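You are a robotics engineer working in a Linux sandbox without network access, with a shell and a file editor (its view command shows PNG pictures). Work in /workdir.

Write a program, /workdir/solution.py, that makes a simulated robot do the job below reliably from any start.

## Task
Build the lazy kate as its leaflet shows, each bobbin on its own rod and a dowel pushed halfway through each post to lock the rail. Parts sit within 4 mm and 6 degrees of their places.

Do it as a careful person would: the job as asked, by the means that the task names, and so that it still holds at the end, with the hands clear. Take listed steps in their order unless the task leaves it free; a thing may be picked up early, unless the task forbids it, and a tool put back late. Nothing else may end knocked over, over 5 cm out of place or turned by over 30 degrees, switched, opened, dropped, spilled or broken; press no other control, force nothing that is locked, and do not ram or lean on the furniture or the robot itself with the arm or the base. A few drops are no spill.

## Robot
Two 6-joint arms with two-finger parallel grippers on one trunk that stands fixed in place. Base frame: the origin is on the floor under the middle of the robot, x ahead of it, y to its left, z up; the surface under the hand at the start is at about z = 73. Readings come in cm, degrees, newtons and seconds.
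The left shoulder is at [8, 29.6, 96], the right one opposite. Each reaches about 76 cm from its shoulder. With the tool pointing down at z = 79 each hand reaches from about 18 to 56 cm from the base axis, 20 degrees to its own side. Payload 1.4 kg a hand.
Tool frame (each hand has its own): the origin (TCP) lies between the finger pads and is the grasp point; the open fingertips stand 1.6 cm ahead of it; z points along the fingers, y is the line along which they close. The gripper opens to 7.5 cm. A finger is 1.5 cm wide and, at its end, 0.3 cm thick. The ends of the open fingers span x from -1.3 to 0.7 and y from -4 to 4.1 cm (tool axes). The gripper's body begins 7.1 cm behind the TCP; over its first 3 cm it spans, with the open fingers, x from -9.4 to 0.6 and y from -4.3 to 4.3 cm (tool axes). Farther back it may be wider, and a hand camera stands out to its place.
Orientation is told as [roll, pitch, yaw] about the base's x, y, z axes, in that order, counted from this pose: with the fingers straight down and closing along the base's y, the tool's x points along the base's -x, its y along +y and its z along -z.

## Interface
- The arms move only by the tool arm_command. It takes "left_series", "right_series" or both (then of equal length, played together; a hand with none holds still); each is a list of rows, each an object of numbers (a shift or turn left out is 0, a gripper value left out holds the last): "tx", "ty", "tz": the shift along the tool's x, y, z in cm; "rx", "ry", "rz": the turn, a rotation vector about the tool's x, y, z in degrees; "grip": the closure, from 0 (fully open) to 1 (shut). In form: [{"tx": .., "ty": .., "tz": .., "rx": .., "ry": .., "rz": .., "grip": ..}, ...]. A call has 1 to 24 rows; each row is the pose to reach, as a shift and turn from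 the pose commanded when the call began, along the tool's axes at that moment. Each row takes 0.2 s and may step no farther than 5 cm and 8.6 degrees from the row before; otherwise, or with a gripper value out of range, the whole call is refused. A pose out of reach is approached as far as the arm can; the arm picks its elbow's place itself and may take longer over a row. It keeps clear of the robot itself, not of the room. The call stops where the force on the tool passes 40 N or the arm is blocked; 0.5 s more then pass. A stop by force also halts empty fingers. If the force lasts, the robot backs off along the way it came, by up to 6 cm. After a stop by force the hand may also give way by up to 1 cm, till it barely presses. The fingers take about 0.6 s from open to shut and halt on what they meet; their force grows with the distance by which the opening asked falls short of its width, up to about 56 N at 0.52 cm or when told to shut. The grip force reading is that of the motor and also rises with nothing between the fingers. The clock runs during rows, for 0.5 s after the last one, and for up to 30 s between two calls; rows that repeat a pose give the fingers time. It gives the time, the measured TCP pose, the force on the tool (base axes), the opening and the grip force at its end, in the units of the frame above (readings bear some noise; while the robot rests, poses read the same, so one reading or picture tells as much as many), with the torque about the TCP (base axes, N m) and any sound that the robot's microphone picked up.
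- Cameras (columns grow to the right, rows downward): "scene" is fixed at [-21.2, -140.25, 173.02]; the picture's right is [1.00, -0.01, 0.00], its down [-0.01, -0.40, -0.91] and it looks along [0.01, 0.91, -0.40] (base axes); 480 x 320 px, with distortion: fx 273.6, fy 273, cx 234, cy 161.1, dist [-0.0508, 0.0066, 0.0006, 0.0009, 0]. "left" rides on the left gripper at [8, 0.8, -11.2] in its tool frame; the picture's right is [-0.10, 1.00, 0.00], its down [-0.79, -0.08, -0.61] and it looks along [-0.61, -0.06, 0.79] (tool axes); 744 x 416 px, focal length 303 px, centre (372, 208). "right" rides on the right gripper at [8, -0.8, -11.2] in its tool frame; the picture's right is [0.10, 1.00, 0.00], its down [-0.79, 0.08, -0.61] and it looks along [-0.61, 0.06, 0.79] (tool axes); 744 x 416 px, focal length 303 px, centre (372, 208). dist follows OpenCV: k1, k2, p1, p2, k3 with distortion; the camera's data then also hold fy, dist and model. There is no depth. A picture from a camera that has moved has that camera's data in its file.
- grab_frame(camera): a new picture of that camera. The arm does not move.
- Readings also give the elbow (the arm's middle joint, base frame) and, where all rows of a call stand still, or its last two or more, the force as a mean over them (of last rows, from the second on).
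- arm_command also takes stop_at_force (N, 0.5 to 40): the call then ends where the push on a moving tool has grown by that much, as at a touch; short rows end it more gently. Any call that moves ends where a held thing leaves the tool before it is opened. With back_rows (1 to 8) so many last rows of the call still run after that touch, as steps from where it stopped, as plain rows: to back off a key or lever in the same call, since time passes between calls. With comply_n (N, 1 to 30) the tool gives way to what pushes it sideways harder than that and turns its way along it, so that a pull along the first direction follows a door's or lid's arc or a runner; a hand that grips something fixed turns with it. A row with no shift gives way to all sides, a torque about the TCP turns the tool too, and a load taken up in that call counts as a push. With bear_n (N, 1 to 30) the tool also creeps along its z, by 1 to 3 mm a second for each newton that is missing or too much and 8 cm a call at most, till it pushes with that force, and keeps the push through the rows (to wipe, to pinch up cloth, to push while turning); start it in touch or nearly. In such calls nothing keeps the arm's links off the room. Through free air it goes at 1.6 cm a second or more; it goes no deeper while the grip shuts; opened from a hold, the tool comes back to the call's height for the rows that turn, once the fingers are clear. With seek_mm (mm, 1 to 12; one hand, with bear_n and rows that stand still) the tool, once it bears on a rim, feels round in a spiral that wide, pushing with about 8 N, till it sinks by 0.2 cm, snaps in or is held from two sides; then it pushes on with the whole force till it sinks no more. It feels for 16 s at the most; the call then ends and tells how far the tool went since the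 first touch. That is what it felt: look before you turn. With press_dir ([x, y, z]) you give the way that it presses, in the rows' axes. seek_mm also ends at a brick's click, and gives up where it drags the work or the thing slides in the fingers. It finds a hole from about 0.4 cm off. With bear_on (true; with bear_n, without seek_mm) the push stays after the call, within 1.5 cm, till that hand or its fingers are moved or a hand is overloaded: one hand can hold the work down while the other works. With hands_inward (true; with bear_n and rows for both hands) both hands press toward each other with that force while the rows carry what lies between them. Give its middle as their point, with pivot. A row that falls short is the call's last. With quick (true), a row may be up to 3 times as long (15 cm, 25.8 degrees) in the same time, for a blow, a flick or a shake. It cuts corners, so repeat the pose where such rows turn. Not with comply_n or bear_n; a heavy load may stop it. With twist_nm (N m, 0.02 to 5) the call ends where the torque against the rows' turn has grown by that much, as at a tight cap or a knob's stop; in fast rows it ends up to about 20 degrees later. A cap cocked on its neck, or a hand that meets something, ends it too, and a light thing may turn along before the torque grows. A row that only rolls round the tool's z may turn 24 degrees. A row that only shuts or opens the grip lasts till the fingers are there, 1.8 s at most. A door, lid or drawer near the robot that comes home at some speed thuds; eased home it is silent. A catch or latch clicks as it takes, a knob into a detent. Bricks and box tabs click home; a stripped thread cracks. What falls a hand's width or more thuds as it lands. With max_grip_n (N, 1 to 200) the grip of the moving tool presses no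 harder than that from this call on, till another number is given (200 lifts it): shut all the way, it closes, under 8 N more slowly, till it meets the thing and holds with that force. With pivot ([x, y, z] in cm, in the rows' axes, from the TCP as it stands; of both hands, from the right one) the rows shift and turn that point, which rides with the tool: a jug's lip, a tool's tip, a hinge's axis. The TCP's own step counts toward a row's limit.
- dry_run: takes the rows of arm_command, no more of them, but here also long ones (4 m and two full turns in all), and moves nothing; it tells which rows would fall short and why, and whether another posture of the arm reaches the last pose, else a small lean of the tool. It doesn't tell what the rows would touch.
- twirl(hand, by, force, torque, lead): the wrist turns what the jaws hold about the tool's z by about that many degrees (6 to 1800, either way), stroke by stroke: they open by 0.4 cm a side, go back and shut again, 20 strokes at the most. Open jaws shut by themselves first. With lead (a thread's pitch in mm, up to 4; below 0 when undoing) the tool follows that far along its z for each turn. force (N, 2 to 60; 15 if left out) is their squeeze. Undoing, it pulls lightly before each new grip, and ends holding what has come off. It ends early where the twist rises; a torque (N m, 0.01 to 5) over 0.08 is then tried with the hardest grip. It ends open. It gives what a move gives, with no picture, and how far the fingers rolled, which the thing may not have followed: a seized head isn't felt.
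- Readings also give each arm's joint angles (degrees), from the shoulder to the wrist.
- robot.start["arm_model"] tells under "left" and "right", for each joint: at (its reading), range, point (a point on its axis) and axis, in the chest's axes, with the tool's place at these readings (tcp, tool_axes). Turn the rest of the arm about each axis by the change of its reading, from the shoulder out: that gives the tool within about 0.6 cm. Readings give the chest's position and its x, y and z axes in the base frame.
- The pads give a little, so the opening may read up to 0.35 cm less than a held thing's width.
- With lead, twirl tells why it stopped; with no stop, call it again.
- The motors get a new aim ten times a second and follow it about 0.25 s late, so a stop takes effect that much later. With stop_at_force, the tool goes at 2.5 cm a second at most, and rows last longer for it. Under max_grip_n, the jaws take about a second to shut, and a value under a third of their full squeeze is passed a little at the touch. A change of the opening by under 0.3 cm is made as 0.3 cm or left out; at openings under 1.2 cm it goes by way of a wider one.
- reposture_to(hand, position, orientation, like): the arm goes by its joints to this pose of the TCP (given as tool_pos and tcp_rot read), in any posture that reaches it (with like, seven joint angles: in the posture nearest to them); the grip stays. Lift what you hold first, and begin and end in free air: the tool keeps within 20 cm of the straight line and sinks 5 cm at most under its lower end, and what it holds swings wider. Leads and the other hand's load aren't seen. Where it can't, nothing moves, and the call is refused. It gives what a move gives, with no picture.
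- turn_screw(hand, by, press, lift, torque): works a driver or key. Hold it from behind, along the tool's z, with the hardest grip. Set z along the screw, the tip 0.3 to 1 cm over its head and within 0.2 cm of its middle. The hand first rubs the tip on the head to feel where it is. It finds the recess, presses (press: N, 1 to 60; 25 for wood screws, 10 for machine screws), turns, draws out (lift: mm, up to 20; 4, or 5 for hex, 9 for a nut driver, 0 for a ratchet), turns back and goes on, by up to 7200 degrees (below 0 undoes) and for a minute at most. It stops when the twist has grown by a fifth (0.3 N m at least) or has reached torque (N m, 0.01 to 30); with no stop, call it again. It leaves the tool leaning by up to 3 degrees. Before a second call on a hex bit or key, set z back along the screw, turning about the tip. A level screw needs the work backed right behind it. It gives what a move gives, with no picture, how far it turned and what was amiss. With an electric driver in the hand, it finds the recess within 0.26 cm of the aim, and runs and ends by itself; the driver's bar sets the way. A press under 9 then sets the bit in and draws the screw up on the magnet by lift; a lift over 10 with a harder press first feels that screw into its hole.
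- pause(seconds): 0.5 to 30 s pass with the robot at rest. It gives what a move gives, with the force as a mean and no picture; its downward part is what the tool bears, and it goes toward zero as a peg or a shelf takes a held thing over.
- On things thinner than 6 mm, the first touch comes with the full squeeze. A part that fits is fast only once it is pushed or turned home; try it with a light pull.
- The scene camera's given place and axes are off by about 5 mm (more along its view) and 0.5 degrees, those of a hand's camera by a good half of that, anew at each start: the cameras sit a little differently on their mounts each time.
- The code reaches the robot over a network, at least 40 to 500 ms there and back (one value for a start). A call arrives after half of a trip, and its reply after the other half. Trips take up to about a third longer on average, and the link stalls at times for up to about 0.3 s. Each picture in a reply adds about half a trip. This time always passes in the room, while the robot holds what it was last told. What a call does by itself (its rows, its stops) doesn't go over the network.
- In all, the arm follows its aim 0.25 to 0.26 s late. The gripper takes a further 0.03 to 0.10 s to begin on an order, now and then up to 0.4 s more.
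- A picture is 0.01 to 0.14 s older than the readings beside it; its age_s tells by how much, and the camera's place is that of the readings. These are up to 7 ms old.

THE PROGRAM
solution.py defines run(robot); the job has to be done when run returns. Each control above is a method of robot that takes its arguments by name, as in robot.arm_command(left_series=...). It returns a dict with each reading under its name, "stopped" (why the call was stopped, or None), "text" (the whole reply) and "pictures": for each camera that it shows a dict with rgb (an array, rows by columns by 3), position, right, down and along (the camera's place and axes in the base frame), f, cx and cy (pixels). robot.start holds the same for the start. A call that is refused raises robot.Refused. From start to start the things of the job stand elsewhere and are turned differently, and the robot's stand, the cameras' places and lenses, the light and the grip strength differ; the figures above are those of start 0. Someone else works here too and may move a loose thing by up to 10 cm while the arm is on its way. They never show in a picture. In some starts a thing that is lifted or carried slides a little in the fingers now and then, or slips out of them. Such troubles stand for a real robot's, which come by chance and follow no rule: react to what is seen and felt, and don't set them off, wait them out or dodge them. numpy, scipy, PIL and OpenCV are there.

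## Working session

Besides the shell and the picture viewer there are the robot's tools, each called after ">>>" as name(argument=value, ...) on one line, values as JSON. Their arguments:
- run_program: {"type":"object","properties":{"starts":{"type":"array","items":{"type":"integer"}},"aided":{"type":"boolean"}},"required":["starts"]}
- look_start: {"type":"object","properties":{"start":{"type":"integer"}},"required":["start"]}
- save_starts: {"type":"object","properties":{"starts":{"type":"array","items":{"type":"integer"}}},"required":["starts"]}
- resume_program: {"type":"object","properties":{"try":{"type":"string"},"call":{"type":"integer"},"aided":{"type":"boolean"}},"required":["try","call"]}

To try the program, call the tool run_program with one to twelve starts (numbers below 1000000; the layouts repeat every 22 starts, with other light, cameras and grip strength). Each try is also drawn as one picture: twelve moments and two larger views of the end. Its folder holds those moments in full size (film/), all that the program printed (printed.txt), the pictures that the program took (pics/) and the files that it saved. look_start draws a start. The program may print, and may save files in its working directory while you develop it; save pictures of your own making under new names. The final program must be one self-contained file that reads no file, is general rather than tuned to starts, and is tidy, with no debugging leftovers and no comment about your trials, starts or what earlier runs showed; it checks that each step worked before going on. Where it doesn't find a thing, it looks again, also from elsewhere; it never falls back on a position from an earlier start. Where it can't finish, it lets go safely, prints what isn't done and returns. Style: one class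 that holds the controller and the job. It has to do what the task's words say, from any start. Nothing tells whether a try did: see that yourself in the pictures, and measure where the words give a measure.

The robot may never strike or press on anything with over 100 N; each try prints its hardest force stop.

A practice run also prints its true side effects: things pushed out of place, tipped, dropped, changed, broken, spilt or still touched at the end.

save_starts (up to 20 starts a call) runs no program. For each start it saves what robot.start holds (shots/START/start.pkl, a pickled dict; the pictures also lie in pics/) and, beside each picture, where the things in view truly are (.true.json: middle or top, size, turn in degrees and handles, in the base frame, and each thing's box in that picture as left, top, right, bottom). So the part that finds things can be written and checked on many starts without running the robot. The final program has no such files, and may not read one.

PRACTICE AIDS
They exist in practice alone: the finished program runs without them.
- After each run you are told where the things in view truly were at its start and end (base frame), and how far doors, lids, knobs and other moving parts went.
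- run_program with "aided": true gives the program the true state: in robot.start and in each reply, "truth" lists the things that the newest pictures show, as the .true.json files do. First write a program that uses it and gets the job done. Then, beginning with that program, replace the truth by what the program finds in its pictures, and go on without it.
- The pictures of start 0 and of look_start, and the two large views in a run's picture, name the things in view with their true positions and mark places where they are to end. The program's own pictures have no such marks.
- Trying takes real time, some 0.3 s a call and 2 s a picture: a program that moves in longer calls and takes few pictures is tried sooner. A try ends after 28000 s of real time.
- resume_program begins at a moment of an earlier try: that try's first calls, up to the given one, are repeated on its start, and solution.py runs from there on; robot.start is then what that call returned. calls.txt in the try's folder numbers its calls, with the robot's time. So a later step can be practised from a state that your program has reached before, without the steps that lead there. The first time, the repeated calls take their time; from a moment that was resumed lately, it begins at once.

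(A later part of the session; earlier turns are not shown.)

```bash
cd /workdir && cat src/c_vision.py
```

```text
# ---------------------------------------------------------------- pictures

def tone(rgb):
    """Log brightness and two log colour ratios: their differences do not depend on light or colour cast."""
    red, green, blue = np.moveaxis(np.log(np.asarray(rgb, np.float32) + 12), -1, 0)
    return np.stack([(red + green + blue) / 6, red - green, (red + green) / 2 - blue], -1)


TONES = {name: tone(rgb) for name, rgb in COLOURS.items()}


def make_view(picture):
    """A camera's picture with its lens and its pose (x right, y down, z along)."""
    rgb = np.asarray(picture['rgb'], np.float32)
    axes = Rotation.from_matrix(np.array([picture['right'], picture['down'], picture['along']]).T).as_matrix()
    return SimpleNamespace(rgb=rgb, tone=tone(cv2.GaussianBlur(rgb, (0, 0), 0.7)), focal=picture['f'],
                           centre=np.array([picture['cx'], picture['cy']]) - 0.5,
                           frame=pose(picture['position'], axes), hidden=np.zeros(rgb.shape[:2], bool))


def project(view, points):
    """Pixels and depths of points."""
    local = (points - view.frame[:3, 3]) @ view.frame[:3, :3]
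    return local[..., :2] / np.maximum(local[..., 2:], 0.1) * view.focal + view.centre, local[..., 2]


def rays_of(view, pixels):
    flat = (np.asarray(pixels, float) - view.centre) / view.focal
    return unit(np.concatenate([flat, np.ones_like(flat[..., :1])], -1)) @ view.frame[:3, :3].T


def in_sight(view, pixels, margin=3):
    """Which pixels lie in the picture and not behind the fingers."""
    height, width = view.hidden.shape
    inside = np.all((pixels > margin) & (pixels < (width - 1 - margin, height - 1 - margin)), -1)
    spots = np.where(inside[..., None], pixels + 0.5, 0).astype(int)
    return inside & ~view.hidden[spots[..., 1], spots[..., 0]]


def cast(bodies, origin, rays):
    """For each ray: the distance to the first solid, that solid's tone, and its body's index."""
    reach = np.full(len(rays), 1e3)
    tones = np.tile(TONES['room'], (len(rays), 1))
    owner = np.full(len(rays), -1)
    for index, thing in enumerate(bodies):
        for solid in thing.solids:
            if solid.colour == 'hole':
                continue
            frame = thing.frame @ solid.frame
            offset = frame[:3, 3] - origin
            near = np.flatnonzero(offset @ offset - (rays @ offset) ** 2 < solid.half @ solid.half)
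            if not len(near):
                continue
            start, way = -offset @ frame[:3, :3], rays[near] @ frame[:3, :3] + 1e-9
            low, high = (-solid.half - start) / way, (solid.half - start) / way
            enter, leave = np.minimum(low, high), np.maximum(low, high)
            if solid.kind == 'cylinder':
                a, b = (way[:, :2] ** 2).sum(1), way[:, :2] @ start[:2]
                square = b * b - a * (start[:2] @ start[:2] - solid.half[0] ** 2)
                root = np.sign(square) * np.sqrt(np.abs(square))
                enter[:, :2], leave[:, :2] = ((-b - root) / a)[:, None], ((-b + root) / a)[:, None]
            enter, leave = enter.max(1), leave.min(1)
            hit = (enter < leave) & (enter > 0) & (enter < reach[near])
            reach[near[hit]], tones[near[hit]], owner[near[hit]] = enter[hit], TONES[solid.colour], index
    return reach, tones, owner


def solid_outline(solid, eye, spacing):
    """Points on a solid's edges as seen from eye, with tangents, outward ways and kinds, in its own frame.

    Kinds: 0 a silhouette, 1 a crease between two faces in view, 2 a hole's mouth.
    """
    half, bevel, found = solid.half, solid.bevel, []

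    def add(points, tangents, outward, kind):
        found.append(np.column_stack([points, np.broadcast_to(tangents, points.shape),
                                      np.broadcast_to(outward, points.shape), np.broadcast_to(kind, len(points))]))

    def along(axis, least=2):
        length = max(half[axis] - bevel - 0.6 * spacing, 0.4 * half[axis])
        return np.linspace(-length, length, int(np.clip(2 * length / spacing, least, 70)))[:, None] * np.eye(3)[axis]

    def ring(least):
        count = 2 * int(np.clip(np.pi * half[0] / spacing, least, 30))
        angles = (np.arange(count) + 0.5) * 2 * np.pi / count
        return np.column_stack([np.cos(angles), np.sin(angles), np.zeros(count)])

    if solid.kind == 'bore' and eye[2] > 0.2 * np.linalg.norm(eye):
        radial = ring(8)
        add(radial * half[0], cross(Z, radial), radial, 2)
    elif solid.kind == 'slot' and eye[2] > 0.2 * np.linalg.norm(eye):
        for axis in (0, 1):
            for side in (np.eye(3)[1 - axis], -np.eye(3)[1 - axis]):
                add(along(axis, 4) + side * half, np.eye(3)[axis], side, 2)
    elif solid.kind == 'block':
        for axis in range(3):
            for first in (np.eye(3)[axis - 1], -np.eye(3)[axis - 1]):
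                for second in (np.eye(3)[axis - 2], -np.eye(3)[axis - 2]):
                    corner = (first + second) * (half - bevel)
                    facing = int((eye - corner) @ first > bevel) + int((eye - corner) @ second > bevel)
                    if facing == 1 or (facing == 2 and not bevel):
                        side = unit(cross(np.eye(3)[axis], eye - corner))
                        side *= np.sign(side @ (first + second) + 1e-9)
                        add(along(axis) + corner + bevel * side, np.eye(3)[axis], side, facing - 1)
    elif solid.kind == 'cylinder':
        distance = np.linalg.norm(eye[:2])
        if distance > 1.05 * half[0]:
            toward, sine = np.r_[eye[:2], 0] / distance, half[0] / distance
            for sign in (-1, 1):
                side = sine * toward + sign * np.sqrt(1 - sine ** 2) * cross(Z, toward)
                add(along(2) + half[0] * side, Z, side, 0)
        radial = ring(6)
        for end in (Z, -Z):
            points = radial * (half[0] - bevel) + end * (half[2] - bevel)
            facing = (((eye - points) * radial).sum(1) > bevel).astype(int) + ((eye - points) @ end > bevel)
            side = unit(cross(cross(Z, radial), eye - points))
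            side *= np.sign((side * (radial + end)).sum(1, keepdims=True) + 1e-9)
            keep = (facing == 1) | ((facing == 2) & (bevel == 0))
            add((points + 0.8 * bevel * side)[keep], cross(Z, radial)[keep], side[keep], facing[keep] - 1)
    return np.vstack(found) if found else np.zeros((0, 10))


def outline(view, bodies, scene, spacing=4.0):
    """The edges of some bodies that a view should show within a scene, with the contrast expected across each."""
    eye, rows = view.frame[:3, 3], [np.zeros((0, 15))]
    for thing in bodies:
        index = next(k for k, other in enumerate(scene) if other is thing)
        for number, solid in enumerate(thing.solids):
            frame = thing.frame @ solid.frame
            local = (frame[:3, 3] - eye) @ view.frame[:3, :3]
            if not solid.edges or np.any(np.abs(local[:2]) > local[2] * np.array([1.3, 0.75]) + 1.7 * solid.half.max()):
                continue
            edge = solid_outline(solid, carry(inverse(frame), eye), spacing * np.linalg.norm(local) / view.focal)
            rows.append(np.column_stack([carry(frame, edge[:, :3]), edge[:, 3:6] @ frame[:3, :3].T,
                                         edge[:, 6:9] @ frame[:3, :3].T, edge[:, 9],
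                                         np.tile([*TONES[solid.colour], index, number], (len(edge), 1))]))
    rows = np.vstack(rows)
    pixels, depth = project(view, rows[:, :3])
    keep = (depth > 2) & in_sight(view, pixels)
    rows, pixels = rows[keep], pixels[keep]
    points, kind = rows[:, :3], rows[:, 9].astype(int)
    tangent = unit(project(view, points + 0.01 * rows[:, 3:6])[0] - pixels)
    normal = tangent[:, ::-1] * (1, -1)
    normal *= np.sign(((project(view, points + 0.01 * rows[:, 6:9])[0] - pixels) * normal).sum(1, keepdims=True))
    count, distance = len(points), np.linalg.norm(points - eye, axis=1)
    reach, tones, _ = cast(scene, eye, rays_of(view, np.vstack([pixels, pixels + 2 * normal, pixels - 2 * normal])))
    reach = reach.reshape(3, count)
    contrast = rows[:, 10:13] - tones[count:2 * count]
    contrast[kind == 2] = (-0.5, 0, 0)
    strength = np.linalg.norm(contrast, axis=1)
    keep = (reach[0] > distance - 0.45) & (reach.min(0) > distance - 1.0)
    keep &= (kind == 1) | (strength > 0.12)
    contrast[kind == 1] = (1, 0, 0)
    return SimpleNamespace(points=points[keep], normal=normal[keep], kind=kind[keep], contrast=unit(contrast[keep]),
                           strength=np.where(kind == 1, 0.25, strength)[keep], owner=rows[keep, 13].astype(int),
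                           solid=rows[keep, 14].astype(int))


def sample(image, pixels):
    """The image at fractional pixels, given as rows by columns by 2."""
    return cv2.remap(image, pixels.astype(np.float32), None, cv2.INTER_LINEAR, borderMode=cv2.BORDER_REPLICATE)


def edge_scores(edges, steps):
    """How well steps in tone (edges by places by 3) match the contrast expected at each edge, from 0 to 1."""
    match = np.einsum('nsc,nc->ns', steps, edges.contrast)
    match = np.where(edges.kind[:, None] == 1, np.abs(match), np.maximum(match, 0))
    return match / (match + 0.25 * edges.strength[:, None] + 0.04)


def find_edges(view, edges, width):
    """Searches across each expected edge. Gives the pixel found and how sure it is."""
    pixels = project(view, edges.points)[0]
    offsets = np.arange(-width - 3, width + 3.1, 0.5)
    line = pixels[:, None] + offsets[:, None] * edges.normal[:, None]
    aside = edges.normal[:, None, ::-1] * (0.7, -0.7)
    tones = sample(view.tone, line)
    colours = (sample(view.rgb, line + aside) + sample(view.rgb, line - aside) + sample(view.rgb, line)) / 3
    scores = edge_scores(edges, tones[:, 4:-8] - tones[:, 8:-4])
    peak = np.pad((scores[:, 1:-1] >= scores[:, :-2]) & (scores[:, 1:-1] > scores[:, 2:]), ((0, 0), (1, 1)))
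    best = np.argmax(scores * peak * np.exp(-0.5 * (offsets[6:-6] / (1.3 * width)) ** 2), 1)
    rows = np.arange(len(best))
    window = colours[rows[:, None], best[:, None] + np.arange(1, 12)]
    step = window[:, :2].mean(1) - window[:, -2:].mean(1)
    slope = np.einsum('nsc,nc->ns', window[:, :-2] - window[:, 2:], step)
    slope = np.maximum(slope - 0.3 * slope.max(1, keepdims=True), 0) + 1e-6
    offset = offsets[best + 6] + slope @ np.linspace(-2, 2, 9) / slope.sum(1)
    found = pixels + offset[:, None] * edges.normal
    return found, (scores * peak)[rows, best] * in_sight(view, found)


def edge_slopes(view, edges, points, centre):
    """How far each edge moves across itself, in pixels, for each part of a twist of its body about a point."""
    local = (points - view.frame[:3, 3]) @ view.frame[:3, :3]
    inward = -(edges.normal * local[:, :2]).sum(1) / local[:, 2]
    slope = (np.column_stack([edges.normal, inward]) * view.focal / local[:, 2:]) @ view.frame[:3, :3].T
    return np.hstack([slope, np.radians(cross(points - centre, slope))])


def best_shift(view, edges, width):
    """The shift in pixels, up to a width, at which the expected edges match the picture best."""
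    pixels = project(view, edges.points)[0]
    pick = np.linspace(0, len(pixels) - 1, min(len(pixels), 260)).astype(int)
    few = SimpleNamespace(**{name: values[pick] for name, values in vars(edges).items()})
    stride = 1.5 if width < 12 else 2.5
    steps = np.arange(-(width // stride), width // stride + 1) * stride
    shifts = np.stack(np.meshgrid(steps, steps), -1).reshape(-1, 2)
    spots, across = pixels[pick, None] + shifts, stride * few.normal[:, None]
    scores = edge_scores(few, sample(view.tone, spots - across) - sample(view.tone, spots + across))
    scores = np.where(in_sight(view, spots), scores, 0.3)
    total = np.average(scores, 0, np.where(few.kind == 1, 0.3, 1.0)) - 0.04 * ((shifts / width) ** 2).sum(1)
    return shifts[np.argmax(total)]


def fit_twist(sightings, centre, offset, spread, width):
    """The twist about a point that lays edges onto what views show, held to a prior.

    sightings: pairs of a view and edges. The prior puts the twist at -offset, with the covariance spread.
    Gives the twist, its covariance and, for each sighting, which edges were found where they should be.
    """
    found = [find_edges(view, edges, width) for view, edges in sightings]
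    prior = np.linalg.inv(spread)
    twist, agree, information = np.zeros(6), [], prior
    for scale in np.geomspace(max(0.7 * width, 1.0), max(0.2 * width, 0.7), 5):
        information, pull, agree = prior.copy(), -prior @ (twist + offset), []
        motion = twisted(np.eye(4), twist, centre)
        for (view, edges), (pixels, sure) in zip(sightings, found):
            points = carry(motion, edges.points)
            miss = ((pixels - project(view, points)[0]) * edges.normal).sum(1)
            weight = np.clip((sure - 0.2) / 0.35, 0, 1) * np.array([1.0, 0.3, 1.5])[edges.kind]
            weight = weight / (1 + (miss / scale) ** 2) ** 2 / scale ** 2
            slopes = edge_slopes(view, edges, points, centre)
            information += slopes.T @ (slopes * weight[:, None])
            pull += slopes.T @ (weight * miss)
            agree.append((np.abs(miss) < 1.2) & (sure > 0.3))
        twist = twist + np.linalg.solve(information, pull)
    return twist, np.linalg.inv(information), agree


def spread_of(shift, angle):
    """Covariance of a twist from its deviations."""
    return np.diag(np.r_[np.broadcast_to(shift, 3), np.broadcast_to(angle, 3)] ** 2.0)


def wobble(lever, shift, angle):
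    """Covariance of the twist about a point when a body moves and turns about a pivot; lever leads from it there."""
    transfer = np.eye(6)
    transfer[:3, 3:] = np.radians(cross(np.eye(3), np.asarray(lever, float))).T
    return transfer @ spread_of(shift, angle) @ transfer.T


def share_found(sightings, agree):
    """The share of outline points that were found, creases left out, and their number."""
    flags = np.concatenate([ok[edges.kind != 1] for (_, edges), ok in zip(sightings, agree)] + [np.zeros(0, bool)])
    return (flags.mean() if len(flags) else 0.0), int(flags.sum())


def fit_camera(view, bodies, scene, spread, search):
    """Corrects a view's pose by the edges of bodies whose places are known. search is in pixels."""
    guess = view.frame
    result = SimpleNamespace(share=0.0, count=0, spread=spread)
    edges = outline(view, bodies, scene)
    if len(edges.points) < 20:
        return result
    right, down = best_shift(view, edges, search) / view.focal
    view.frame = view.frame @ pose(axes=turn(np.degrees([down, -right, 0]) * 0.85))
    for width in [w for w in (14, 9) if w < search] + [6, 4, 2.5, 2]:
        edges = outline(view, bodies, scene)
        if len(edges.points) < 20:
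            break
        centre = view.frame[:3, 3]
        twist, result.spread, agree = fit_twist([(view, edges)], centre, -twist_between(guess, view.frame, centre),
                                                spread, width)
        view.frame = inverse(twisted(np.eye(4), twist, centre)) @ view.frame
        result.share, result.count = share_found([(view, edges)], agree)
    return result


def fit_body(views, thing, scene, centre, spread, widths=(8, 5, 3, 2), guess=None):
    """Corrects a body's pose by its edges in some views. centre, in its own frame, is where spread holds."""
    guess = thing.frame if guess is None else guess
    result = SimpleNamespace(share=0.0, count=0, spread=spread)
    for width in widths:
        sightings = [(view, outline(view, [thing], scene, 3.0)) for view in views]
        sightings = [(view, edges) for view, edges in sightings if len(edges.points) > 3]
        if not sightings:
            break
        point = carry(thing.frame, centre)
        twist, result.spread, agree = fit_twist(sightings, point, twist_between(guess, thing.frame, carry(guess, centre)),
                                                spread, width)
        thing.frame = twisted(thing.frame, twist, point)
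        result.share, result.count = share_found(sightings, agree)
    return result
```

```bash
cd /workdir && cat src/d_arm.py src/e_errors.py src/e_parts.py
```

```text
# ---------------------------------------------------------------- the arms

TOOL_DOWN = np.diag([-1.0, 1.0, -1.0])
FULL_GAP = 7.5
TAKING_PLAY, LEAVING_PLAY = 1.8, 0.8
JOINT_LEVERS = np.array([0.8, 0.8, 0.6, 0.35, 0.3, 0.2])

# A finger's outline from its own camera, as (x, y beyond the pad, z) in the tool frame.
FINGER_BACK = np.array([(0.6, 0.31, 1.55), (0.6, 0.455, 0.8), (0.6, 0.6, -0.11), (0.6, 0.745, -0.9),
                        (0.6, 0.985, -1.65), (0.6, 1.265, -2.3), (0.6, 1.5, -2.95), (0.6, 1.745, -3.45)])
FINGER_PAD = np.array([(0.5, 0.05, 1.6), (-0.45, 0.05, 1.6), (-0.9, 0.055, 1.16), (-1.27, 0.06, 0.77),
                       (-1.6, 0.05, 0.33), (-1.96, 0.065, -0.04), (-2.33, 0.08, -0.4)])
FINGER_ROOT = np.array([(0.6, 2.7, -5.2), (0.6, 2.9, -7), (-9.4, 2.9, -7), (-9.4, 0, -6), (-5, 0, -3.4), (0.6, 0, -7)])
# Balls (x, y, z, radius) that cover one finger and the rest of the hand.
FINGER_BALLS = np.array([(x, radius, z, radius) for z, radius, xs in [
    (1.38, 0.22, (0.4, 0.0, -0.4)), (0.6, 0.27, (0.35, -0.4, -1.1)), (-0.5, 0.38, (0.25, -0.9, -2.0)),
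    (-1.9, 0.58, (0.05, -1.5, -3.0)), (-3.5, 0.9, (-0.25, -2.3, -4.3)), (-5.6, 1.35, (-0.7, -3.2, -5.7, -8.1))]
    for x in xs])
HAND_BALLS = np.array([(x, y, -8.2, 1.6) for x in (-0.9, -3.3, -5.7, -8.0) for y in (-3.4, -1.1, 1.1, 3.4)]
                      + [(-4.4, 0, -11.5, 3.2), (-4.4, 0, -14.5, 3.2), (-4.4, 0, -17.5, 3.5), (-8.0, 0, -11, 1.8),
                         (0.5, 0, -12.7, 1.0), (3, 0, -12.6, 1.1), (5.5, 0, -12.4, 1.3), (8.6, 0, -12.1, 2.6)])


def tool_axes(tilt, heading, roll=0.0):
    """Axes of a tool that leans forward from pointing down, towards a heading, rolled about its own z."""
    return turn((0, 0, heading)) @ turn((0, -tilt, 0)) @ TOOL_DOWN @ turn((0, 0, roll))


def spin(axis, angles):
    """Rotation matrices about one of the three axes."""
    cosine, sine = np.cos(np.radians(angles)), np.sin(np.radians(angles))
    result = np.zeros(np.shape(angles) + (3, 3))
    first, second = (axis + 1) % 3, (axis + 2) % 3
    result[..., axis, axis] = 1
    result[..., first, first] = result[..., second, second] = cosine
    result[..., second, first], result[..., first, second] = sine, -sine
    return result


def make_linkage(model, chest):
    """The arm's links in its reference posture: upper arm up, forearm ahead, tool down. Joints count from there."""
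    joints, reference = [0, 1, 3, 4, 5, 6], np.array([0, 0, 90, 90, 90, 0])
    points = np.vstack([np.array(model['point'])[joints], model['tcp']]) + chest
    axes = unit(np.array(model['axis'], float)[joints])
    for k, change in enumerate(reference - np.array(model['at'])[joints]):
        motion = twisted(np.eye(4), np.r_[0, 0, 0, axes[k] * change], points[k])
        points[k:], axes[k:] = carry(motion, points[k:]), axes[k:] @ motion[:3, :3].T
    points[4, :2] = points[5, :2]
    limits = (np.array(model['range'])[joints] - reference[:, None]) * np.sign(axes.sum(1))[:, None]
    return SimpleNamespace(foot=points[0], links=np.diff(points[[0, 1, 2, 3, 4, 6]], axis=0), limits=np.sort(limits))


def forward(linkage, joints):
    """Tool poses for joint angles (any number by 6), with a point on each joint's axis and the axes."""
    joints = np.asarray(joints, float)
    frames = [spin(2, joints[..., 0])]
    for k, axis in enumerate((1, 1, 1, 0, 2)):
        frames.append(frames[-1] @ spin(axis, joints[..., k + 1]))
    points = [np.broadcast_to(linkage.foot, joints.shape[:-1] + (3,))]
    for k, link in zip((0, 1, 2, 3, 5), linkage.links):
        points.append(points[-1] + frames[k] @ link)
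    tool = np.zeros(joints.shape[:-1] + (4, 4))
    tool[..., :3, :3], tool[..., :3, 3], tool[..., 3, 3] = frames[5] @ TOOL_DOWN, points[5], 1
    axes = [frame[..., axis] for frame, axis in zip(frames, (2, 1, 1, 1, 0, 2))]
    return tool, np.stack(points[:5] + points[4:5], -2), np.stack(axes, -2)


def backward(linkage, tools):
    """Joint angles, elbow up, for tool poses. Out of reach, the arm comes out stretched."""
    axes = tools[..., :3, :3] @ TOOL_DOWN
    wrist = tools[..., :3, 3] - axes @ linkage.links[4] - linkage.foot
    swing = np.degrees(np.arctan2(wrist[..., 1], wrist[..., 0]))
    local = spin(2, -swing) @ axes
    pitch = np.arctan2(local[..., 0, 2], local[..., 2, 2])
    side = -np.arcsin(np.clip(local[..., 1, 2], -1, 1))
    roll = np.arctan2(local[..., 1, 0], local[..., 1, 1])
    offset, upper, fore, drop = linkage.links[:4, 2] + 1j * linkage.links[:4, 0]
    span = wrist[..., 2] + 1j * np.hypot(wrist[..., 0], wrist[..., 1]) - offset - drop * np.exp(1j * pitch)
    bend = np.arccos(np.clip((abs(span) ** 2 - abs(upper) ** 2 - abs(fore) ** 2) / (2 * abs(upper * fore)), -1, 1))
    elbow = bend - np.angle(fore / upper)
    shoulder = np.angle(span / (upper + fore * np.exp(1j * elbow)))
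    rest = np.degrees(np.stack([shoulder, elbow, pitch - shoulder - elbow, side, roll], -1))
    return np.concatenate([swing[..., None], rest], -1)


def joint_room(linkage, joints):
    """Degrees left before the nearest joint limit or a nearly stretched elbow."""
    stretched = -np.degrees(np.arctan2(linkage.links[2, 0], linkage.links[2, 2]))
    room = np.minimum(joints - linkage.limits[:, 0], linkage.limits[:, 1] - joints)
    room[..., 2] = np.minimum(room[..., 2], joints[..., 2] - stretched - 16)
    room[..., 4] -= 10
    return room.min(-1)


def sag_torques(points, axes):
    """Roughly the torque that the arm's own weight puts on each joint, in N m."""
    centres = np.array([(points[1] + points[2]) / 2, (points[2] + points[3]) / 2, points[4], points[4] - 6 * axes[5]])
    weights = np.array([15, 10, 4.5, 9]) * (np.array([1, 2, 3, 5]) >= np.arange(6)[:, None])
    moments = (cross(centres - points[:, None], -Z) * weights[..., None]).sum(1) / 100
    return (moments * axes).sum(1)


def hand_balls(gap):
    """Balls that cover a hand, for one gap between its fingers or for each of many."""
    finger = FINGER_BALLS + np.asarray(gap)[..., None, None] * (0, 0.5, 0, 0)
    rest = np.broadcast_to(HAND_BALLS, finger.shape[:-2] + HAND_BALLS.shape)
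    return np.concatenate([finger, finger * (1, -1, 1, 1), rest], -2)


def shape_balls(solids):
    """Balls that roughly fill a shape."""
    balls = []
    for solid in solids:
        if solid.colour == 'hole':
            continue
        radius = min(solid.half.min(), 1.2)
        counts = np.ceil((solid.half - radius) / max(radius, 0.5) - 0.05).astype(int) + 1
        spans = [np.linspace(radius - half, half - radius, count) for half, count in zip(solid.half, counts)]
        grid = np.stack(np.meshgrid(*spans), -1).reshape(-1, 3)
        if solid.kind == 'cylinder':
            rim = np.abs(grid[:, :2]).max(1) > solid.half[0] - radius - 1e-6
            grid = grid[rim]
            grid[:, :2] = unit(grid[:, :2]) * (solid.half[0] - radius)
        balls.append(np.column_stack([carry(solid.frame, grid), np.full(len(grid), radius)]))
    return np.vstack(balls)


def place_balls(frames, balls):
    """Balls carried by each of some poses."""
    centres = balls[..., :3] @ np.swapaxes(frames[..., :3, :3], -1, -2) + frames[..., None, :3, 3]
    return np.concatenate([centres, np.broadcast_to(balls[..., 3:], centres.shape[:-1] + (1,))], -1)


def link_balls(points):
    """Balls along the upper arm, the forearm and the wrist, from the joints' points."""
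    steps = [(1, 0.5, 4.5), (1, 0.75, 4.5), (1, 1.0, 5.5), (2, 0.2, 5.0), (2, 0.4, 4.0), (2, 0.6, 4.0), (2, 0.8, 4.0),
             (2, 1.0, 4.8), (3, 0.6, 5.0), (3, 1.0, 5.8)]
    centres = np.stack([points[..., k, :] * (1 - share) + points[..., k + 1, :] * share for k, share, _ in steps], -2)
    radii = np.broadcast_to(np.array(steps)[:, 2:], centres.shape[:-1] + (1,))
    return np.concatenate([centres, radii], -1)


def clearance(balls, bodies, horizon=6.0):
    """For each set of balls, its least distance from some bodies, up to a horizon."""
    flat = balls.reshape(-1, 4)
    least = np.full(len(flat), horizon)
    low, high = (flat[:, :3] - flat[:, 3:] - horizon).T.copy(), (flat[:, :3] + flat[:, 3:] + horizon).T.copy()
    for thing in bodies:
        for solid in thing.solids:
            if solid.colour == 'hole':
                continue
            frame = thing.frame @ solid.frame
            extent = np.abs(frame[:3, :3]) @ solid.half
            near = np.flatnonzero(low[2] < frame[2, 3] + extent[2])
            for axis in (1, 0):
                near = near[(low[axis, near] < frame[axis, 3] + extent[axis])
                            & (high[axis, near] > frame[axis, 3] - extent[axis])]
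            if not len(near):
                continue
            local = np.abs((flat[near, :3] - frame[:3, 3]) @ frame[:3, :3])
            if solid.kind == 'cylinder':
                local[:, 0] = local[:, 1] = np.hypot(local[:, 0], local[:, 1])
            beyond = (local - solid.half)[:, int(solid.kind == 'cylinder'):]
            distance = np.linalg.norm(np.maximum(beyond, 0), axis=1) + np.minimum(beyond.max(1), 0)
            least[near] = np.minimum(least[near], distance - flat[near, 3])
    return least.reshape(balls.shape[:-1]).min(-1)


def ball_clearance(balls, others):
    """For each set of balls, its least distance from one other set."""
    squares = (balls[..., :3] ** 2).sum(-1)[..., None] + (others[:, :3] ** 2).sum(-1) - 2 * balls[..., :3] @ others[:, :3].T
    return (np.sqrt(np.maximum(squares, 0)) - balls[..., 3:] - others[:, 3]).min((-1, -2))


def hide_balls(view, balls):
    """Marks what some balls cover in a view as hidden."""
    mask = view.hidden.astype(np.uint8)
    for (pixel, depth), radius in zip(zip(*project(view, balls[:, :3])), balls[:, 3]):
        if depth > radius and np.abs(pixel).max() < 2000:
            cv2.circle(mask, tuple(pixel.astype(int)), int((radius + 0.3) * view.focal / depth), 1, -1)
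    view.hidden = mask > 0


def hide_fingers(view, tool, gap):
    """Marks what a hand's own fingers cover in its view as hidden."""
    mask = np.zeros(view.hidden.shape, np.uint8)
    pieces = [np.array([(x, y, z) for x in (-9.4, 0.7) for y in (-6.5, 6.5) for z in (-6.1, -9)])]
    for sign in (-1, 1):
        for corners in (np.vstack([FINGER_BACK[:4], FINGER_PAD]), np.vstack([FINGER_BACK[3:], FINGER_PAD[-1:], FINGER_ROOT])):
            pieces.append((corners + (0, gap / 2, 0)) * (1, sign, 1))
    for corners in pieces:
        cv2.fillConvexPoly(mask, cv2.convexHull(project(view, carry(tool, corners))[0].round().astype(np.int32)), 1)
    view.hidden = cv2.dilate(mask, np.ones((7, 7), np.uint8)) > 0


def finger_edges(view, gap):
    """The fingers' edges, for a view whose pose is given in the tool frame."""
    points, normals = [], []
    for sign in (-1, 1):
        for line, outward in ((FINGER_BACK, 1), (FINGER_PAD, -1)):
            line = (line + (0, gap / 2, 0)) * (1, sign, 1)
            for start, end in zip(line[:-1], line[1:]):
                across = unit(np.subtract(*project(view, np.array([end, start]))[0]))[::-1] * (1, -1)
                points += [start + (end - start) * share for share in (0.15, 0.38, 0.62, 0.85)]
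                normals += [across * np.sign(across[0] * sign * outward)] * 4
        tip = np.array([(0.6, sign * (gap / 2 + y), 1.6) for y in (0.12, 0.15, 0.18, 0.21, 0.24)])
        points, normals = points + list(tip), normals + [np.array([0.0, -1.0])] * len(tip)
    count = len(points)
    return SimpleNamespace(points=np.array(points), normal=np.array(normals), kind=np.zeros(count, int),
                           contrast=np.tile([-1.0, 0, 0], (count, 1)), strength=np.full(count, 0.4))


def fit_mount(views, gaps, nominal):
    """Where a camera truly sits in its tool's frame, from the fingers in its pictures. None if they don't show."""
    views = [SimpleNamespace(**{**vars(view), 'frame': nominal, 'hidden': np.zeros_like(view.hidden)}) for view in views]
    best = (0.45, None)
    for depth in (-0.7, 0.0, 0.7):
        mount = nominal @ pose((0, 0, depth))
        views[0].frame = mount
        shift = best_shift(views[0], finger_edges(views[0], gaps[0]), 30)
        mount = mount @ pose(np.r_[-shift * (14.5 - depth) / views[0].focal, 0])
        for width in (8, 5, 3, 2, 2):
            for view in views:
                view.frame = mount
            sightings = [(view, finger_edges(view, gap)) for view, gap in zip(views, gaps)]
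            twist, _, agree = fit_twist(sightings, mount[:3, 3], -twist_between(nominal, mount, mount[:3, 3]),
                                        spread_of(0.5, 0.15), width)
            mount = inverse(twisted(np.eye(4), twist, mount[:3, 3])) @ mount
        best = max(best, (share_found(sightings, agree)[0], mount), key=lambda pair: pair[0])
    return best[1]


# ---------------------------------------------------------------- where an arm truly is

# An arm's errors, six numbers each: its foot's pose, joint offsets, flex, backlash, passing joint errors,
# the tool's pose on the wrist, and the pose of the held part in the fingers.
FOOT, JOINT_TERMS, PASSING, BEND, HOLD = slice(0, 6), slice(6, 30), slice(24, 30), slice(30, 36), slice(36, 42)
ERROR_SPREAD = np.array([[3, 3, 2, 1.2, 1.2, 3], [2.5] * 6, [0.01, 0.15, 0.2, 0.5, 0.5, 0.3], [0.1] * 6,
                         [0.08, 0.08, 0.1, 0.15, 0.15, 0.15], [0.25, 0.25, 0.25, 0.4, 0.4, 0.4], [0.01] * 6]).ravel()
USUAL_TERMS = np.array([[0] * 6, [0, 0.12, 0.15, 0.6, 0.6, 0], [-0.1] * 6, [0] * 6], float)
PICTURE_NOISE = spread_of(0.02, 0.05)


def read_pose(reply, side):
    axes = Rotation.from_euler('xyz', reply[side + '_tcp_rot'], degrees=True).as_matrix()
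    return pose(reply[side + '_tool_pos'], axes @ TOOL_DOWN)


def make_arm(start, side):
    linkage = make_linkage(start['arm_model'][side], np.array(start['chest position']))
    read = read_pose(start, side)
    camera = inverse(read) @ make_view(start['pictures'][side]).frame
    arm = SimpleNamespace(side=side, linkage=linkage, read=read, read_joints=backward(linkage, read),
                          read_camera=camera, camera=camera, gap=start[side + '_finger_gap'], sense=np.zeros(6),
                          foot=np.eye(4), terms=USUAL_TERMS.copy(), bend=np.eye(4), hold=np.eye(4), part=None,
                          spread=np.diag(ERROR_SPREAD ** 2))
    locate(arm)
    return arm


def error_factors(arm, joints):
    """What each of the joint terms is multiplied by in a posture."""
    return np.array([np.ones(6), sag_torques(*forward(arm.linkage, joints)[1:]), arm.sense, np.ones(6)])


def locate(arm):
    """Works out the true joints and tool pose from the readings, and carries the held part along."""
    arm.joints = arm.read_joints + (arm.terms * error_factors(arm, arm.read_joints)).sum(0)
    arm.tool = tool_at(arm, arm.joints)
    if arm.part:
        arm.part.frame = arm.tool @ arm.hold


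def tool_at(arm, joints):
    return arm.foot @ forward(arm.linkage, joints)[0] @ arm.bend


def joints_for(arm, tools):
    return backward(arm.linkage, inverse(arm.foot) @ tools @ inverse(arm.bend))


def reading_for(arm, joints):
    """The pose that the tool would read in a true posture."""
    guess = joints - arm.joints + arm.read_joints
    return forward(arm.linkage, joints - (arm.terms * error_factors(arm, guess)).sum(0))[0]


def follow(arm, read):
    """Takes in a new reading. The farther the arm went, the less is left of its passing errors."""
    joints = backward(arm.linkage, read)
    step = joints - arm.read_joints
    arm.read, arm.read_joints, arm.sense = read, joints, np.clip(arm.sense + step / 0.2, -1, 1)
    keep = np.ones(len(ERROR_SPREAD))
    keep[PASSING] = np.exp(-np.abs(step).sum() / 60 - np.minimum(np.abs(step), 1) / 8)
    arm.terms[3] *= keep[PASSING]
    arm.spread = arm.spread * np.outer(keep, keep) + np.diag((1 - keep ** 2) * ERROR_SPREAD ** 2)
    locate(arm)


def error_slopes(arm, centre, of_arm=1.0, of_hold=0.0):
    """The twist about a point that each error gives the tool (of_arm) and a part within the fingers (of_hold)."""
    def screws(points, axes):
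        return np.hstack([np.radians(cross(axes, centre - points)), axes]).T

    def free(frame):
        return np.hstack([np.vstack([frame[:3, :3], np.zeros((3, 3))]), screws(frame[:3, 3], frame[:3, :3].T)])

    points, axes = forward(arm.linkage, arm.joints)[1:]
    joints = screws(carry(arm.foot, points), axes @ arm.foot[:3, :3].T)
    own = np.hstack([free(np.eye(4)), *[joints * factor for factor in error_factors(arm, arm.read_joints)],
                     free(arm.tool)])
    return np.hstack([of_arm * own, of_hold * free(arm.tool)])


def absorb(arm, slopes, twist, prior, posterior, trust=0.15):
    """Kalman update of an arm's errors by a fit that went from a prior to a posterior spread and found a twist."""
    seen = trust * (np.linalg.inv(posterior) - np.linalg.inv(prior))
    soften = np.linalg.inv(np.eye(6) + seen @ PICTURE_NOISE)
    seen, pull = soften @ seen, trust * soften @ np.linalg.solve(posterior, twist)
    gain = arm.spread @ slopes.T @ np.linalg.inv(np.eye(6) + seen @ slopes @ arm.spread @ slopes.T)
    step = gain @ pull
    spread = arm.spread - gain @ seen @ slopes @ arm.spread
    arm.spread = (spread + spread.T) / 2
    arm.terms += step[JOINT_TERMS].reshape(4, 6)
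    arm.foot = twisted(arm.foot, step[FOOT], np.zeros(3))
    arm.bend = arm.bend @ twisted(np.eye(4), step[BEND], np.zeros(3))
    arm.hold = twisted(arm.hold, step[HOLD], np.zeros(3))
    locate(arm)


def doubt_hold(arm, shift, angle):
    """Forgets how exactly the held part lies in the fingers; the pads fix it in three ways of the six."""
    arm.spread[HOLD], arm.spread[:, HOLD] = 0, 0
    arm.spread[HOLD, HOLD] = spread_of((shift, 0.04, shift), (0.8, angle, 0.8))


# ---------------------------------------------------------------- the loose parts

def grips_at(spots, tilts, sides):
    """Grips as (tool pose in the part's frame, width, merit).

    spots: (y, z, how far ahead of the TCP, merit); tilts of the tool from the part's z: (degrees, merit);
    sides: (heading, width).
    """
    return [(pose((0, y, z), tool_axes(tilt, heading)) @ pose((0, 0, -ahead)), width, bonus + liking)
            for y, z, ahead, bonus in spots for tilt, liking in tilts for heading, width in sides]


def make_part(kind, frame):
    """A loose part. It looks the same after any of some turns about its z and, if it flips, end for end."""
    upright = [(30, 0), (40, 0), (50, 0), (60, -0.3), (70, -0.8)]
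    solids, turns, flips, force, grips = {
        'post': (POST, 2, False, 200, grips_at([(0, 9, 0, 0), (0, 10.5, 0, 0), (0, 12, 0, -0.3)], upright,
                                               [(0, 2.8), (90, 2.4)])),
        'rod': (ROD, 24, True, 200, grips_at([(0, 7, 0, 0.3), (0, 8.5, 0, 0), (0, 10, 0, -0.3)], upright, [(0, 0.8)])),
        'washer': (WASHER, 24, False, 20, grips_at([(0, 0.25, 1.0, 0)], [(tilt, 0) for tilt in (15, 25, 35, 45)],
                                                   [(0, 4.1)])),
        'rail': (RAIL, 2, False, 200, grips_at([(y, 0.6, 1.3, -abs(y) / 6) for y in (-10, -7, -3.5, 0, 3.5)],
                                               [(tilt, 0) for tilt in (0, 15, 30, 45)], [(90, 3.0)])),
        'dowel': (DOWEL, 24, True, 200, grips_at([(0, z, 0.9, 0) for z in (3.0, 3.4)],
                                                 [(-tilt, 0) for tilt in (35, 45, 55, 65)], [(0, 0.7)])),
        'guide': (GUIDE, 2, False, 200, grips_at([(0, 4.5, 0, 0), (0, 5.5, 0, 0)], [(15, 0)] + upright,
                                                 [(0, 1.8), (90, 1.4)])),
        'peg': (PEG, 24, False, 200, grips_at([(0, 3.7, 0.3, 0)], [(0, 0), (15, 0)] + upright, [(0, 2.2)])),
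    }.get(kind) or (bobbin_shape(kind), 24, True, 40,
                    grips_at([(0, 9.75, 0, 0)], [(tilt, 0) for tilt in (25, 35, 45, 55, 65, 75)], [(0, 5.5)]))
    part = body(kind, solids, frame)
    length = max(solid.frame[2, 3] + solid.half[2] for solid in solids)
    twins = [pose(axes=turn((0, 0, 360 * k / turns))) for k in range(turns)]
    twins += [twin @ pose((0, 0, length), FLIP) for twin in twins if flips]
    grips = [grip for grip in grips if clearance(place_balls(grip[0], HAND_BALLS), [body(kind, solids)]) > 0.4]
    vars(part).update(length=length, middle=length / 2 * Z, twins=np.array(twins), force=force, rest=frame,
                      spread=spread_of((0.1, 0.1, 0.03), (0.5, 0.5, 2)), grips=np.array([grip[0] for grip in grips]),
                      widths=np.array([grip[1] for grip in grips]), merits=np.array([grip[2] for grip in grips]))
    return part
```

```bash
cd /workdir && cat src/f_ctrl.py src/g_see.py src/h_grasp.py
```

```text
class Trouble(Exception):
    """A step did not work."""


class LazyKate:
    """The controller and the job."""

    def __init__(self, robot):
        self.robot = robot
        self.reply = robot.start
        self.left, self.right = self.arms = [make_arm(robot.start, side) for side in ('left', 'right')]
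        self.fixed = [body('board', BOARD), body('base', BASE)]
        self.room = [body('table', TABLE), body('leaflet', LEAFLET)]
        self.parts = []
        for arm in self.arms:
            arm.foot = pose(-np.array(KIT_GUESS))
            locate(arm)

    # ------------------------------------------------------------ moving

    def other(self, arm):
        return self.right if arm is self.left else self.left

    @property
    def scene(self):
        return self.fixed + self.room + self.parts

    def command(self, arm, rows, **options):
        """Sends rows to one arm and takes in the readings. Gives the reason of a stop, if any."""
        self.reply = self.robot.arm_command(**{arm.side + '_series': rows}, **options)
        for each in self.arms:
            each.gap = self.reply[each.side + '_finger_gap']
            follow(each, read_pose(self.reply, each.side))
        self.trace(arm, rows, options)
        return self.reply['stopped']

    def play(self, arm, postures, rest=1, **options):
        """Runs through true postures, one a row."""
        aims = [reading_for(arm, joints) for joints in postures]
        aims += aims[-1:] * rest
        origin = arm.read
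        for first in range(0, len(aims), 24):
            steps = [inverse(origin) @ aim for aim in aims[first:first + 24]]
            rows = [dict(zip(('tx', 'ty', 'tz', 'rx', 'ry', 'rz'), np.r_[step[:3, 3], turn_of(step)].tolist()))
                    for step in steps]
            stopped = self.command(arm, rows, **options)
            if stopped:
                return stopped
            origin = origin @ steps[-1]
        return None

    def slide(self, arm, tool, step=1.0, **options):
        """Moves the tool in a straight line."""
        start = arm.tool
        twist = twist_between(start, tool, start[:3, 3])
        count = max(int(np.ceil(max(np.linalg.norm(twist[:3]), np.linalg.norm(twist[3:]) / 2.5) / step)), 1)
        tools = np.array([twisted(start, twist * (k + 1) / count, start[:3, 3]) for k in range(count)])
        return self.play(arm, joints_for(arm, tools), **options)

    def approach(self, arm, tool, way, beyond=0.0, **options):
        """Backs off and comes up to a pose along a way: the joints' friction then leaves the same error each time."""
        marks = [-1.0, -1.5, -1.4, -1.1, -0.85, -0.6, -0.4, -0.2, 0.0, *np.linspace(0, beyond, int(beyond / 0.2) + 1)[1:]]
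        return self.play(arm, joints_for(arm, np.array([shifted(tool, way * mark) for mark in marks])), rest=0, **options)

    def bear(self, arm, way, force, rows=3, **options):
        """Pushes along a way with a force."""
        return self.command(arm, [{}] * rows, bear_n=force, press_dir=(way @ arm.tool[:3, :3]).tolist(), **options)

    def set_gap(self, arm, gap, force=200):
        self.command(arm, [{'grip': float(np.clip(1 - gap / FULL_GAP, 0, 1))}], max_grip_n=force)

    def arm_balls(self, arm, joints, gap):
        tools, points, _ = forward(arm.linkage, joints)
        hand = place_balls(arm.foot @ tools @ arm.bend, hand_balls(gap))
        return np.concatenate([hand, link_balls(carry(arm.foot, points))], -2)

    def load_balls(self, arm):
        return place_balls(arm.hold, shape_balls(arm.part.solids)) if arm.part else np.zeros((0, 4))

    def all_balls(self, arm):
        return np.vstack([self.arm_balls(arm, arm.joints, arm.gap), place_balls(arm.tool, self.load_balls(arm))])

    def room_for(self, arm, joints, gap, skip=(), load=None, alone=False):
        """For each posture, the clearance of the arm, and of a load, from the things and from the other arm."""
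        balls = self.arm_balls(arm, joints, gap)
        if load is not None:
            balls = np.concatenate([balls, place_balls(tool_at(arm, joints), load)], -2)
        skip = [*skip, *[each.part for each in self.arms]]
        things = [thing for thing in self.scene if not any(thing is other for other in skip)]
        least = clearance(balls, things + [body('trunk', TRUNK, arm.foot)])
        if alone:
            return least
        return np.minimum(least, ball_clearance(balls, self.all_balls(self.other(arm))) - 2.5)

    def find_route(self, arm, goal):
        """Postures to pass through on a free way to a goal, by a lazily checked road map."""
        load, ends = self.load_balls(arm), np.array([arm.joints, goal])
        end_room = self.room_for(arm, ends, arm.gap, load=load)
        end_places = tool_at(arm, ends)[:, :3, 3]

        def free(joints):
            away = np.linalg.norm(tool_at(arm, joints)[:, None, :3, 3] - end_places, axis=-1)
            need = np.minimum((end_room - 0.3 + 0.2 * away).min(1), 2.5)
            return self.room_for(arm, joints, arm.gap, load=load) > need

        random = np.random.default_rng(len(self.parts))
        nodes, known = ends, {}
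        for spread in (0, 10, 20, 35):
            lifts = np.array([(0, -a, -b, a + b - c, 0, 0) for a, b, c in ((8, 0, 0), (18, 0, 8), (30, -8, 15))])
            extra = (ends[:, None] + lifts).reshape(-1, 6)
            extra = np.vstack([extra, (extra[:3] + extra[3:]) / 2])
            if spread:
                extra = np.repeat(extra, 7, 0) + random.normal(0, spread, (7 * len(extra), 6))
            extra = extra[joint_room(arm.linkage, extra) > 5]
            nodes = np.vstack([nodes, extra[free(extra)]]) if len(extra) else nodes
            costs = np.linalg.norm((nodes[:, None] - nodes) * JOINT_LEVERS, axis=-1) + 5
            for (a, b), good in known.items():
                costs[a, b] = costs[b, a] = costs[a, b] if good else np.inf
            for _ in range(60):
                lengths, before = dijkstra(costs, indices=1, return_predecessors=True)
                if not np.isfinite(lengths[0]):
                    break
                path = [0]
                while path[-1] != 1:
                    path.append(before[path[-1]])
                for a, b in zip(path, path[1:]):
                    if (a, b) not in known:
                        known[a, b] = free(np.linspace(nodes[a], nodes[b], int(costs[a, b] / 1.5))).all()
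                    if not known[a, b]:
                        costs[a, b] = costs[b, a] = np.inf
                        break
                else:
                    return nodes[path]
        raise Trouble(f'no free way for the {arm.side} arm')

    def travel(self, arm, tool):
        """Takes the tool to a pose by a free way, slowly where it is tight."""
        route = self.find_route(arm, joints_for(arm, tool))
        postures = []
        for start, end in zip(route, route[1:]):
            fine = np.linspace(start, end, int(np.linalg.norm((end - start) * JOINT_LEVERS) / 0.5) + 2)
            tools = tool_at(arm, fine)
            room = self.room_for(arm, fine[::4], arm.gap, load=self.load_balls(arm)).repeat(4)[:len(fine) - 1]
            shifts = np.linalg.norm(np.diff(tools[:, :3, 3], axis=0), axis=1)
            turns = np.degrees(np.linalg.norm(np.diff(tools[:, :3, :3], axis=0), axis=(1, 2)) / np.sqrt(2))
            rows = np.r_[0, np.cumsum(np.maximum(shifts, turns / 1.8) / np.clip(0.8 + 0.55 * room, 1.0, 3.6))]
            marks = np.linspace(0, rows[-1], int(rows[-1]) + 2)[1:]
            postures += [start + (end - start) * share for share in np.interp(marks, rows, np.linspace(0, 1, len(rows)))]
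        stopped = self.play(arm, postures, rest=2)
        if stopped:
            raise Trouble(f'the {arm.side} arm was stopped: {stopped}')

    # ------------------------------------------------------------ looking

    def snap(self, arm):
        """A picture from a hand's camera, with the fingers and the other arm masked."""
        view = make_view(self.robot.grab_frame(camera=arm.side)['pictures'][arm.side])
        follow(arm, view.frame @ inverse(arm.read_camera))
        view.arm, view.frame = arm, arm.tool @ arm.camera
        hide_fingers(view, arm.tool, arm.gap)
        other = self.other(arm)
        hide_balls(view, self.arm_balls(other, other.joints, other.gap))
        return view

    def look(self, arm):
        """Takes a picture and corrects the arm's errors by the base and the stands in it."""
        view = self.snap(arm)
        self.anchor(arm, view)
        return view

    def anchor(self, arm, view):
        guess = view.frame = arm.tool @ arm.camera
        slopes = error_slopes(arm, guess[:3, 3])
        prior = 3 * slopes @ arm.spread @ slopes.T + spread_of(0.1, 0.3)
        search = np.clip(8 * np.sqrt(prior[3:, 3:].trace()), 8, 45)
        fit = fit_camera(view, self.fixed, self.scene, prior, search)
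        view.anchored = fit.share > 0.6 and fit.count > 40
        twist = twist_between(guess, view.frame, guess[:3, 3])
        self.note('anchor', arm.side, round(fit.share, 2), fit.count, twist)
        if view.anchored:
            absorb(arm, slopes, twist, prior, fit.spread)
        else:
            view.frame = guess

    def vantage(self, arm, points, distances, merit=None, skip=(), blockers=None):
        """A free tool pose from which the camera shows some points well, and if it can the base too."""
        points = np.atleast_2d(points).astype(float)
        target = points.mean(0)
        axes = np.array([tool_axes(tilt, heading) for tilt in (-10, 5, 20, 35, 50, 65) for heading in range(-120, 121, 15)])
        spots = np.array([carry(arm.camera, unit(np.array([side, -0.25, 1])) * distance)
                          for side in (-0.45, 0, 0.45) for distance in distances])
        tools = np.tile(np.eye(4), (len(axes) * len(spots), 1, 1))
        tools[:, :3, :3] = axes.repeat(len(spots), 0)
        tools[:, :3, 3] = target - (spots @ axes.transpose(0, 2, 1)).reshape(-1, 3)
        tools = np.concatenate([arm.tool[None], tools])
        joints = joints_for(arm, tools)
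        slack = joint_room(arm.linkage, joints)
        tools, joints, slack = tools[slack > 6], joints[slack > 6], slack[slack > 6]
        cameras = tools @ arm.camera
        eyes = cameras[:, :3, 3]

        def framed(places):
            local = (places - eyes[:, None]) @ cameras[:, :3, :3]
            across, down = np.abs(local[..., 0]) / local[..., 2], local[..., 1] / local[..., 2]
            return (local[..., 2] > 0) & (across < 1.1) & (down > -0.63) & ((down < -0.17) | (across < 0.23) & (down < 0.25))

        seen = framed(points)
        things = [thing for thing in self.scene if not any(thing is other for other in skip)]
        blockers = self.all_balls(self.other(arm)) if blockers is None else blockers
        for k, point in enumerate(points):
            rays, lengths = unit(eyes - point), np.linalg.norm(eyes - point, axis=1)
            along = np.clip(rays @ (blockers[:, :3] - point).T, 0, lengths[:, None])
            beside = np.linalg.norm(point + along[..., None] * rays[:, None] - blockers[:, :3], axis=-1)
            seen[:, k] &= (cast(things, point, rays)[0] > lengths) & np.all(beside > blockers[:, 3] + 0.3, axis=1)
        corners = np.array([(x, y, BASE_TOP) for x in (-5.6, 5.6) for y in (-15.5, -5, 5, 15.5)])
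        score = (10 * seen.mean(1) + 3 * np.sqrt(framed(corners).mean(1)) + np.minimum(slack, 15) / 15
                 - np.linalg.norm(eyes - target, axis=1) / 8 - np.linalg.norm((joints - arm.joints) * JOINT_LEVERS, axis=1) / 60)
        if merit:
            score += merit(unit(target - eyes))
        for batch in np.array_split(np.argsort(-score), len(score) // 40 + 1):
            room = np.minimum(self.room_for(arm, joints[batch], arm.gap, load=self.load_balls(arm), alone=True),
                              ball_clearance(self.arm_balls(arm, joints[batch], arm.gap), blockers) - 3)
            if np.any(room > 2.5):
                return tools[batch[np.argmax(room > 2.5)]]
        raise Trouble(f'no place for the {arm.side} camera to look from')

    def find_kit(self):
        """Finds where each camera sits on its hand and where the kit lies."""
        self.parts = [body('unknown things', [block('room', (0, 0, 8), (70, 150, 18))])]
        for arm, side in zip(self.arms, (1, -1)):
            self.travel(arm, pose((-17, 24 * side, 27), tool_axes(5, -25 * side)))
        self.parts = []
        for arm in self.arms:
            view = self.snap(arm)
            mount = fit_mount([view, make_view(self.robot.start['pictures'][arm.side])], [arm.gap] * 2, arm.read_camera)
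            if mount is not None:
                arm.camera = mount
            self.note('mount', arm.side, twist_between(arm.read_camera, arm.camera, arm.camera[:3, 3]))
            view.hidden[:] = False
            hide_fingers(view, view.frame @ inverse(arm.camera), arm.gap)
            guess, best = arm.tool @ arm.camera, (0.55, None)
            for shift in sorted(((x, y, 0) for x in range(-12, 13, 4) for y in range(-24, 25, 4)), key=np.linalg.norm):
                view.frame = shifted(guess, shift)
                fit = fit_camera(view, self.fixed, self.scene, spread_of(3, 3), 25)
                best = max(best, (fit.share * (fit.count > 100), view.frame), key=lambda pair: pair[0])
                if best[0] > 0.68:
                    break
            self.note('kit', best[0], shift)
            if best[1] is None:
                raise Trouble('the base was not found')
            centre = np.array([0, 0, BASE_TOP])
            shift = centre - carry(guess @ inverse(best[1]), centre)
            for each in self.arms[self.arms.index(arm):]:
                each.foot = shifted(each.foot, shift * (1, 1, 0))
                locate(each)
            self.anchor(arm, view)
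            if not view.anchored:
                raise Trouble('the base was not found')

    def sight(self, part, views, widths=(6, 4, 2.5, 2)):
        """Corrects the pose of a part that no hand holds by some views. Tells whether it was seen there."""
        before, centre = part.frame, carry(part.frame, part.middle)
        slopes = error_slopes(views[0].arm, centre)
        prior = part.spread + 0.3 * slopes @ views[0].arm.spread @ slopes.T + spread_of(0.005, 0.02)
        fit = fit_body(views, part, self.scene, part.middle, prior, widths, part.rest)
        found = fit.share > 0.5 and fit.count >= 12
        self.note('sight', part.name, round(fit.share, 2), fit.count, twist_between(part.rest, part.frame, centre))
        if not found:
            part.frame = before
        return found

    def sight_held(self, arm, view, witness=None, widths=(8, 5, 3, 2, 2)):
        """Corrects the pose of the part in a hand by that hand's own view or by a witness's."""
        part = arm.part
        guess, centre = part.frame, carry(part.frame, part.middle)
        slopes = error_slopes(arm, centre, float(witness is not None), 1.0)
        prior = 2 * slopes @ arm.spread @ slopes.T + spread_of(0.03, 0.1)
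        fit = fit_body([view], part, self.scene, part.middle, prior, widths)
        twist, part.frame = twist_between(guess, part.frame, centre), guess
        found = fit.share > 0.55 and fit.count >= 12
        self.note('held', arm.side, 'witness' if witness else 'own', part.name, round(fit.share, 2), fit.count, twist)
        if found:
            absorb(arm, slopes, twist, prior, fit.spread)
        return found

    # ------------------------------------------------------------ gripping

    def rate_grips(self, arm, part, frame, kinds, path, play):
        """Scores of some kinds of grip, by the part's twins, with the part at a pose and shifted along a path."""
        tools = (frame @ part.twins @ part.grips[kinds, None]).reshape(-1, 4, 4)
        gaps = np.minimum(part.widths[kinds] + play, FULL_GAP).repeat(len(part.twins))
        stations = [(tools, 0.2), (tools @ pose((0, 0, -4)), 0.3)] + [(pose(shift) @ tools, 0.3) for shift in path]
        postures = [joints_for(arm, station) for station, _ in stations]
        slack = np.min([joint_room(arm.linkage, joints) for joints in postures], axis=0)
        score = np.where(slack > 5, np.minimum(slack, 25) / 12 - np.abs(postures[0][:, 4]) / 60, -np.inf)
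        for joints, (_, need) in zip(postures, stations):
            alive = np.flatnonzero(np.isfinite(score))
            if len(alive):
                room = self.room_for(arm, joints[alive], gaps[alive], [part], alone=True)
                score[alive] += np.where(room > need, np.minimum(room, 1.5) * 2 / len(stations), -np.inf)
        return score.reshape(len(kinds), -1)

    def plan_grip(self, part, start, goal, lift, entry):
        """The best arm and grip to take a part from a pose and bring it to a goal, or None."""
        plans = []
        for arm in self.arms:
            taking = self.rate_grips(arm, part, start, np.arange(len(part.grips)), [lift], TAKING_PLAY)
            kinds = np.flatnonzero(np.isfinite(taking.max(1)))
            if not len(kinds):
                continue
            placing = self.rate_grips(arm, part, goal, kinds, [entry / 3, entry], LEAVING_PLAY)
            for kind, scores in zip(kinds, placing):
                first, last = part.twins[np.argmax(taking[kind])], part.twins[np.argmax(scores)]
                plans.append(SimpleNamespace(score=part.merits[kind] + taking[kind].max() + scores.max(), arm=arm,
                                             width=part.widths[kind], grip=part.grips[kind], start=start @ first,
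                                             goal=goal @ last))
        return max((plan for plan in plans if np.isfinite(plan.score)), key=lambda plan: plan.score, default=None)

    def take(self, part, plan, lift):
        """Grips a part and lifts it."""
        arm, grip = plan.arm, plan.grip
        part.rest, part.frame = part.rest @ inverse(part.frame) @ plan.start, plan.start
        self.set_gap(arm, FULL_GAP)
        self.travel(arm, part.frame @ grip @ pose((0, 0, -6)))
        self.sight(part, [self.look(arm)])
        self.set_gap(arm, min(plan.width + TAKING_PLAY, FULL_GAP))
        self.slide(arm, part.frame @ grip @ pose((0, 0, -3)))
        self.sight(part, [self.look(arm)])
        self.slide(arm, part.frame @ grip, 0.6)
        self.set_gap(arm, 0, part.force)
        arm.part, arm.hold = part, inverse(arm.tool) @ part.frame
        self.note('hold', twist_between(inverse(grip), arm.hold, np.zeros(3)))
        doubt_hold(arm, 0.15, 2.0)
        self.slide(arm, shifted(arm.tool, lift), 0.6)
```

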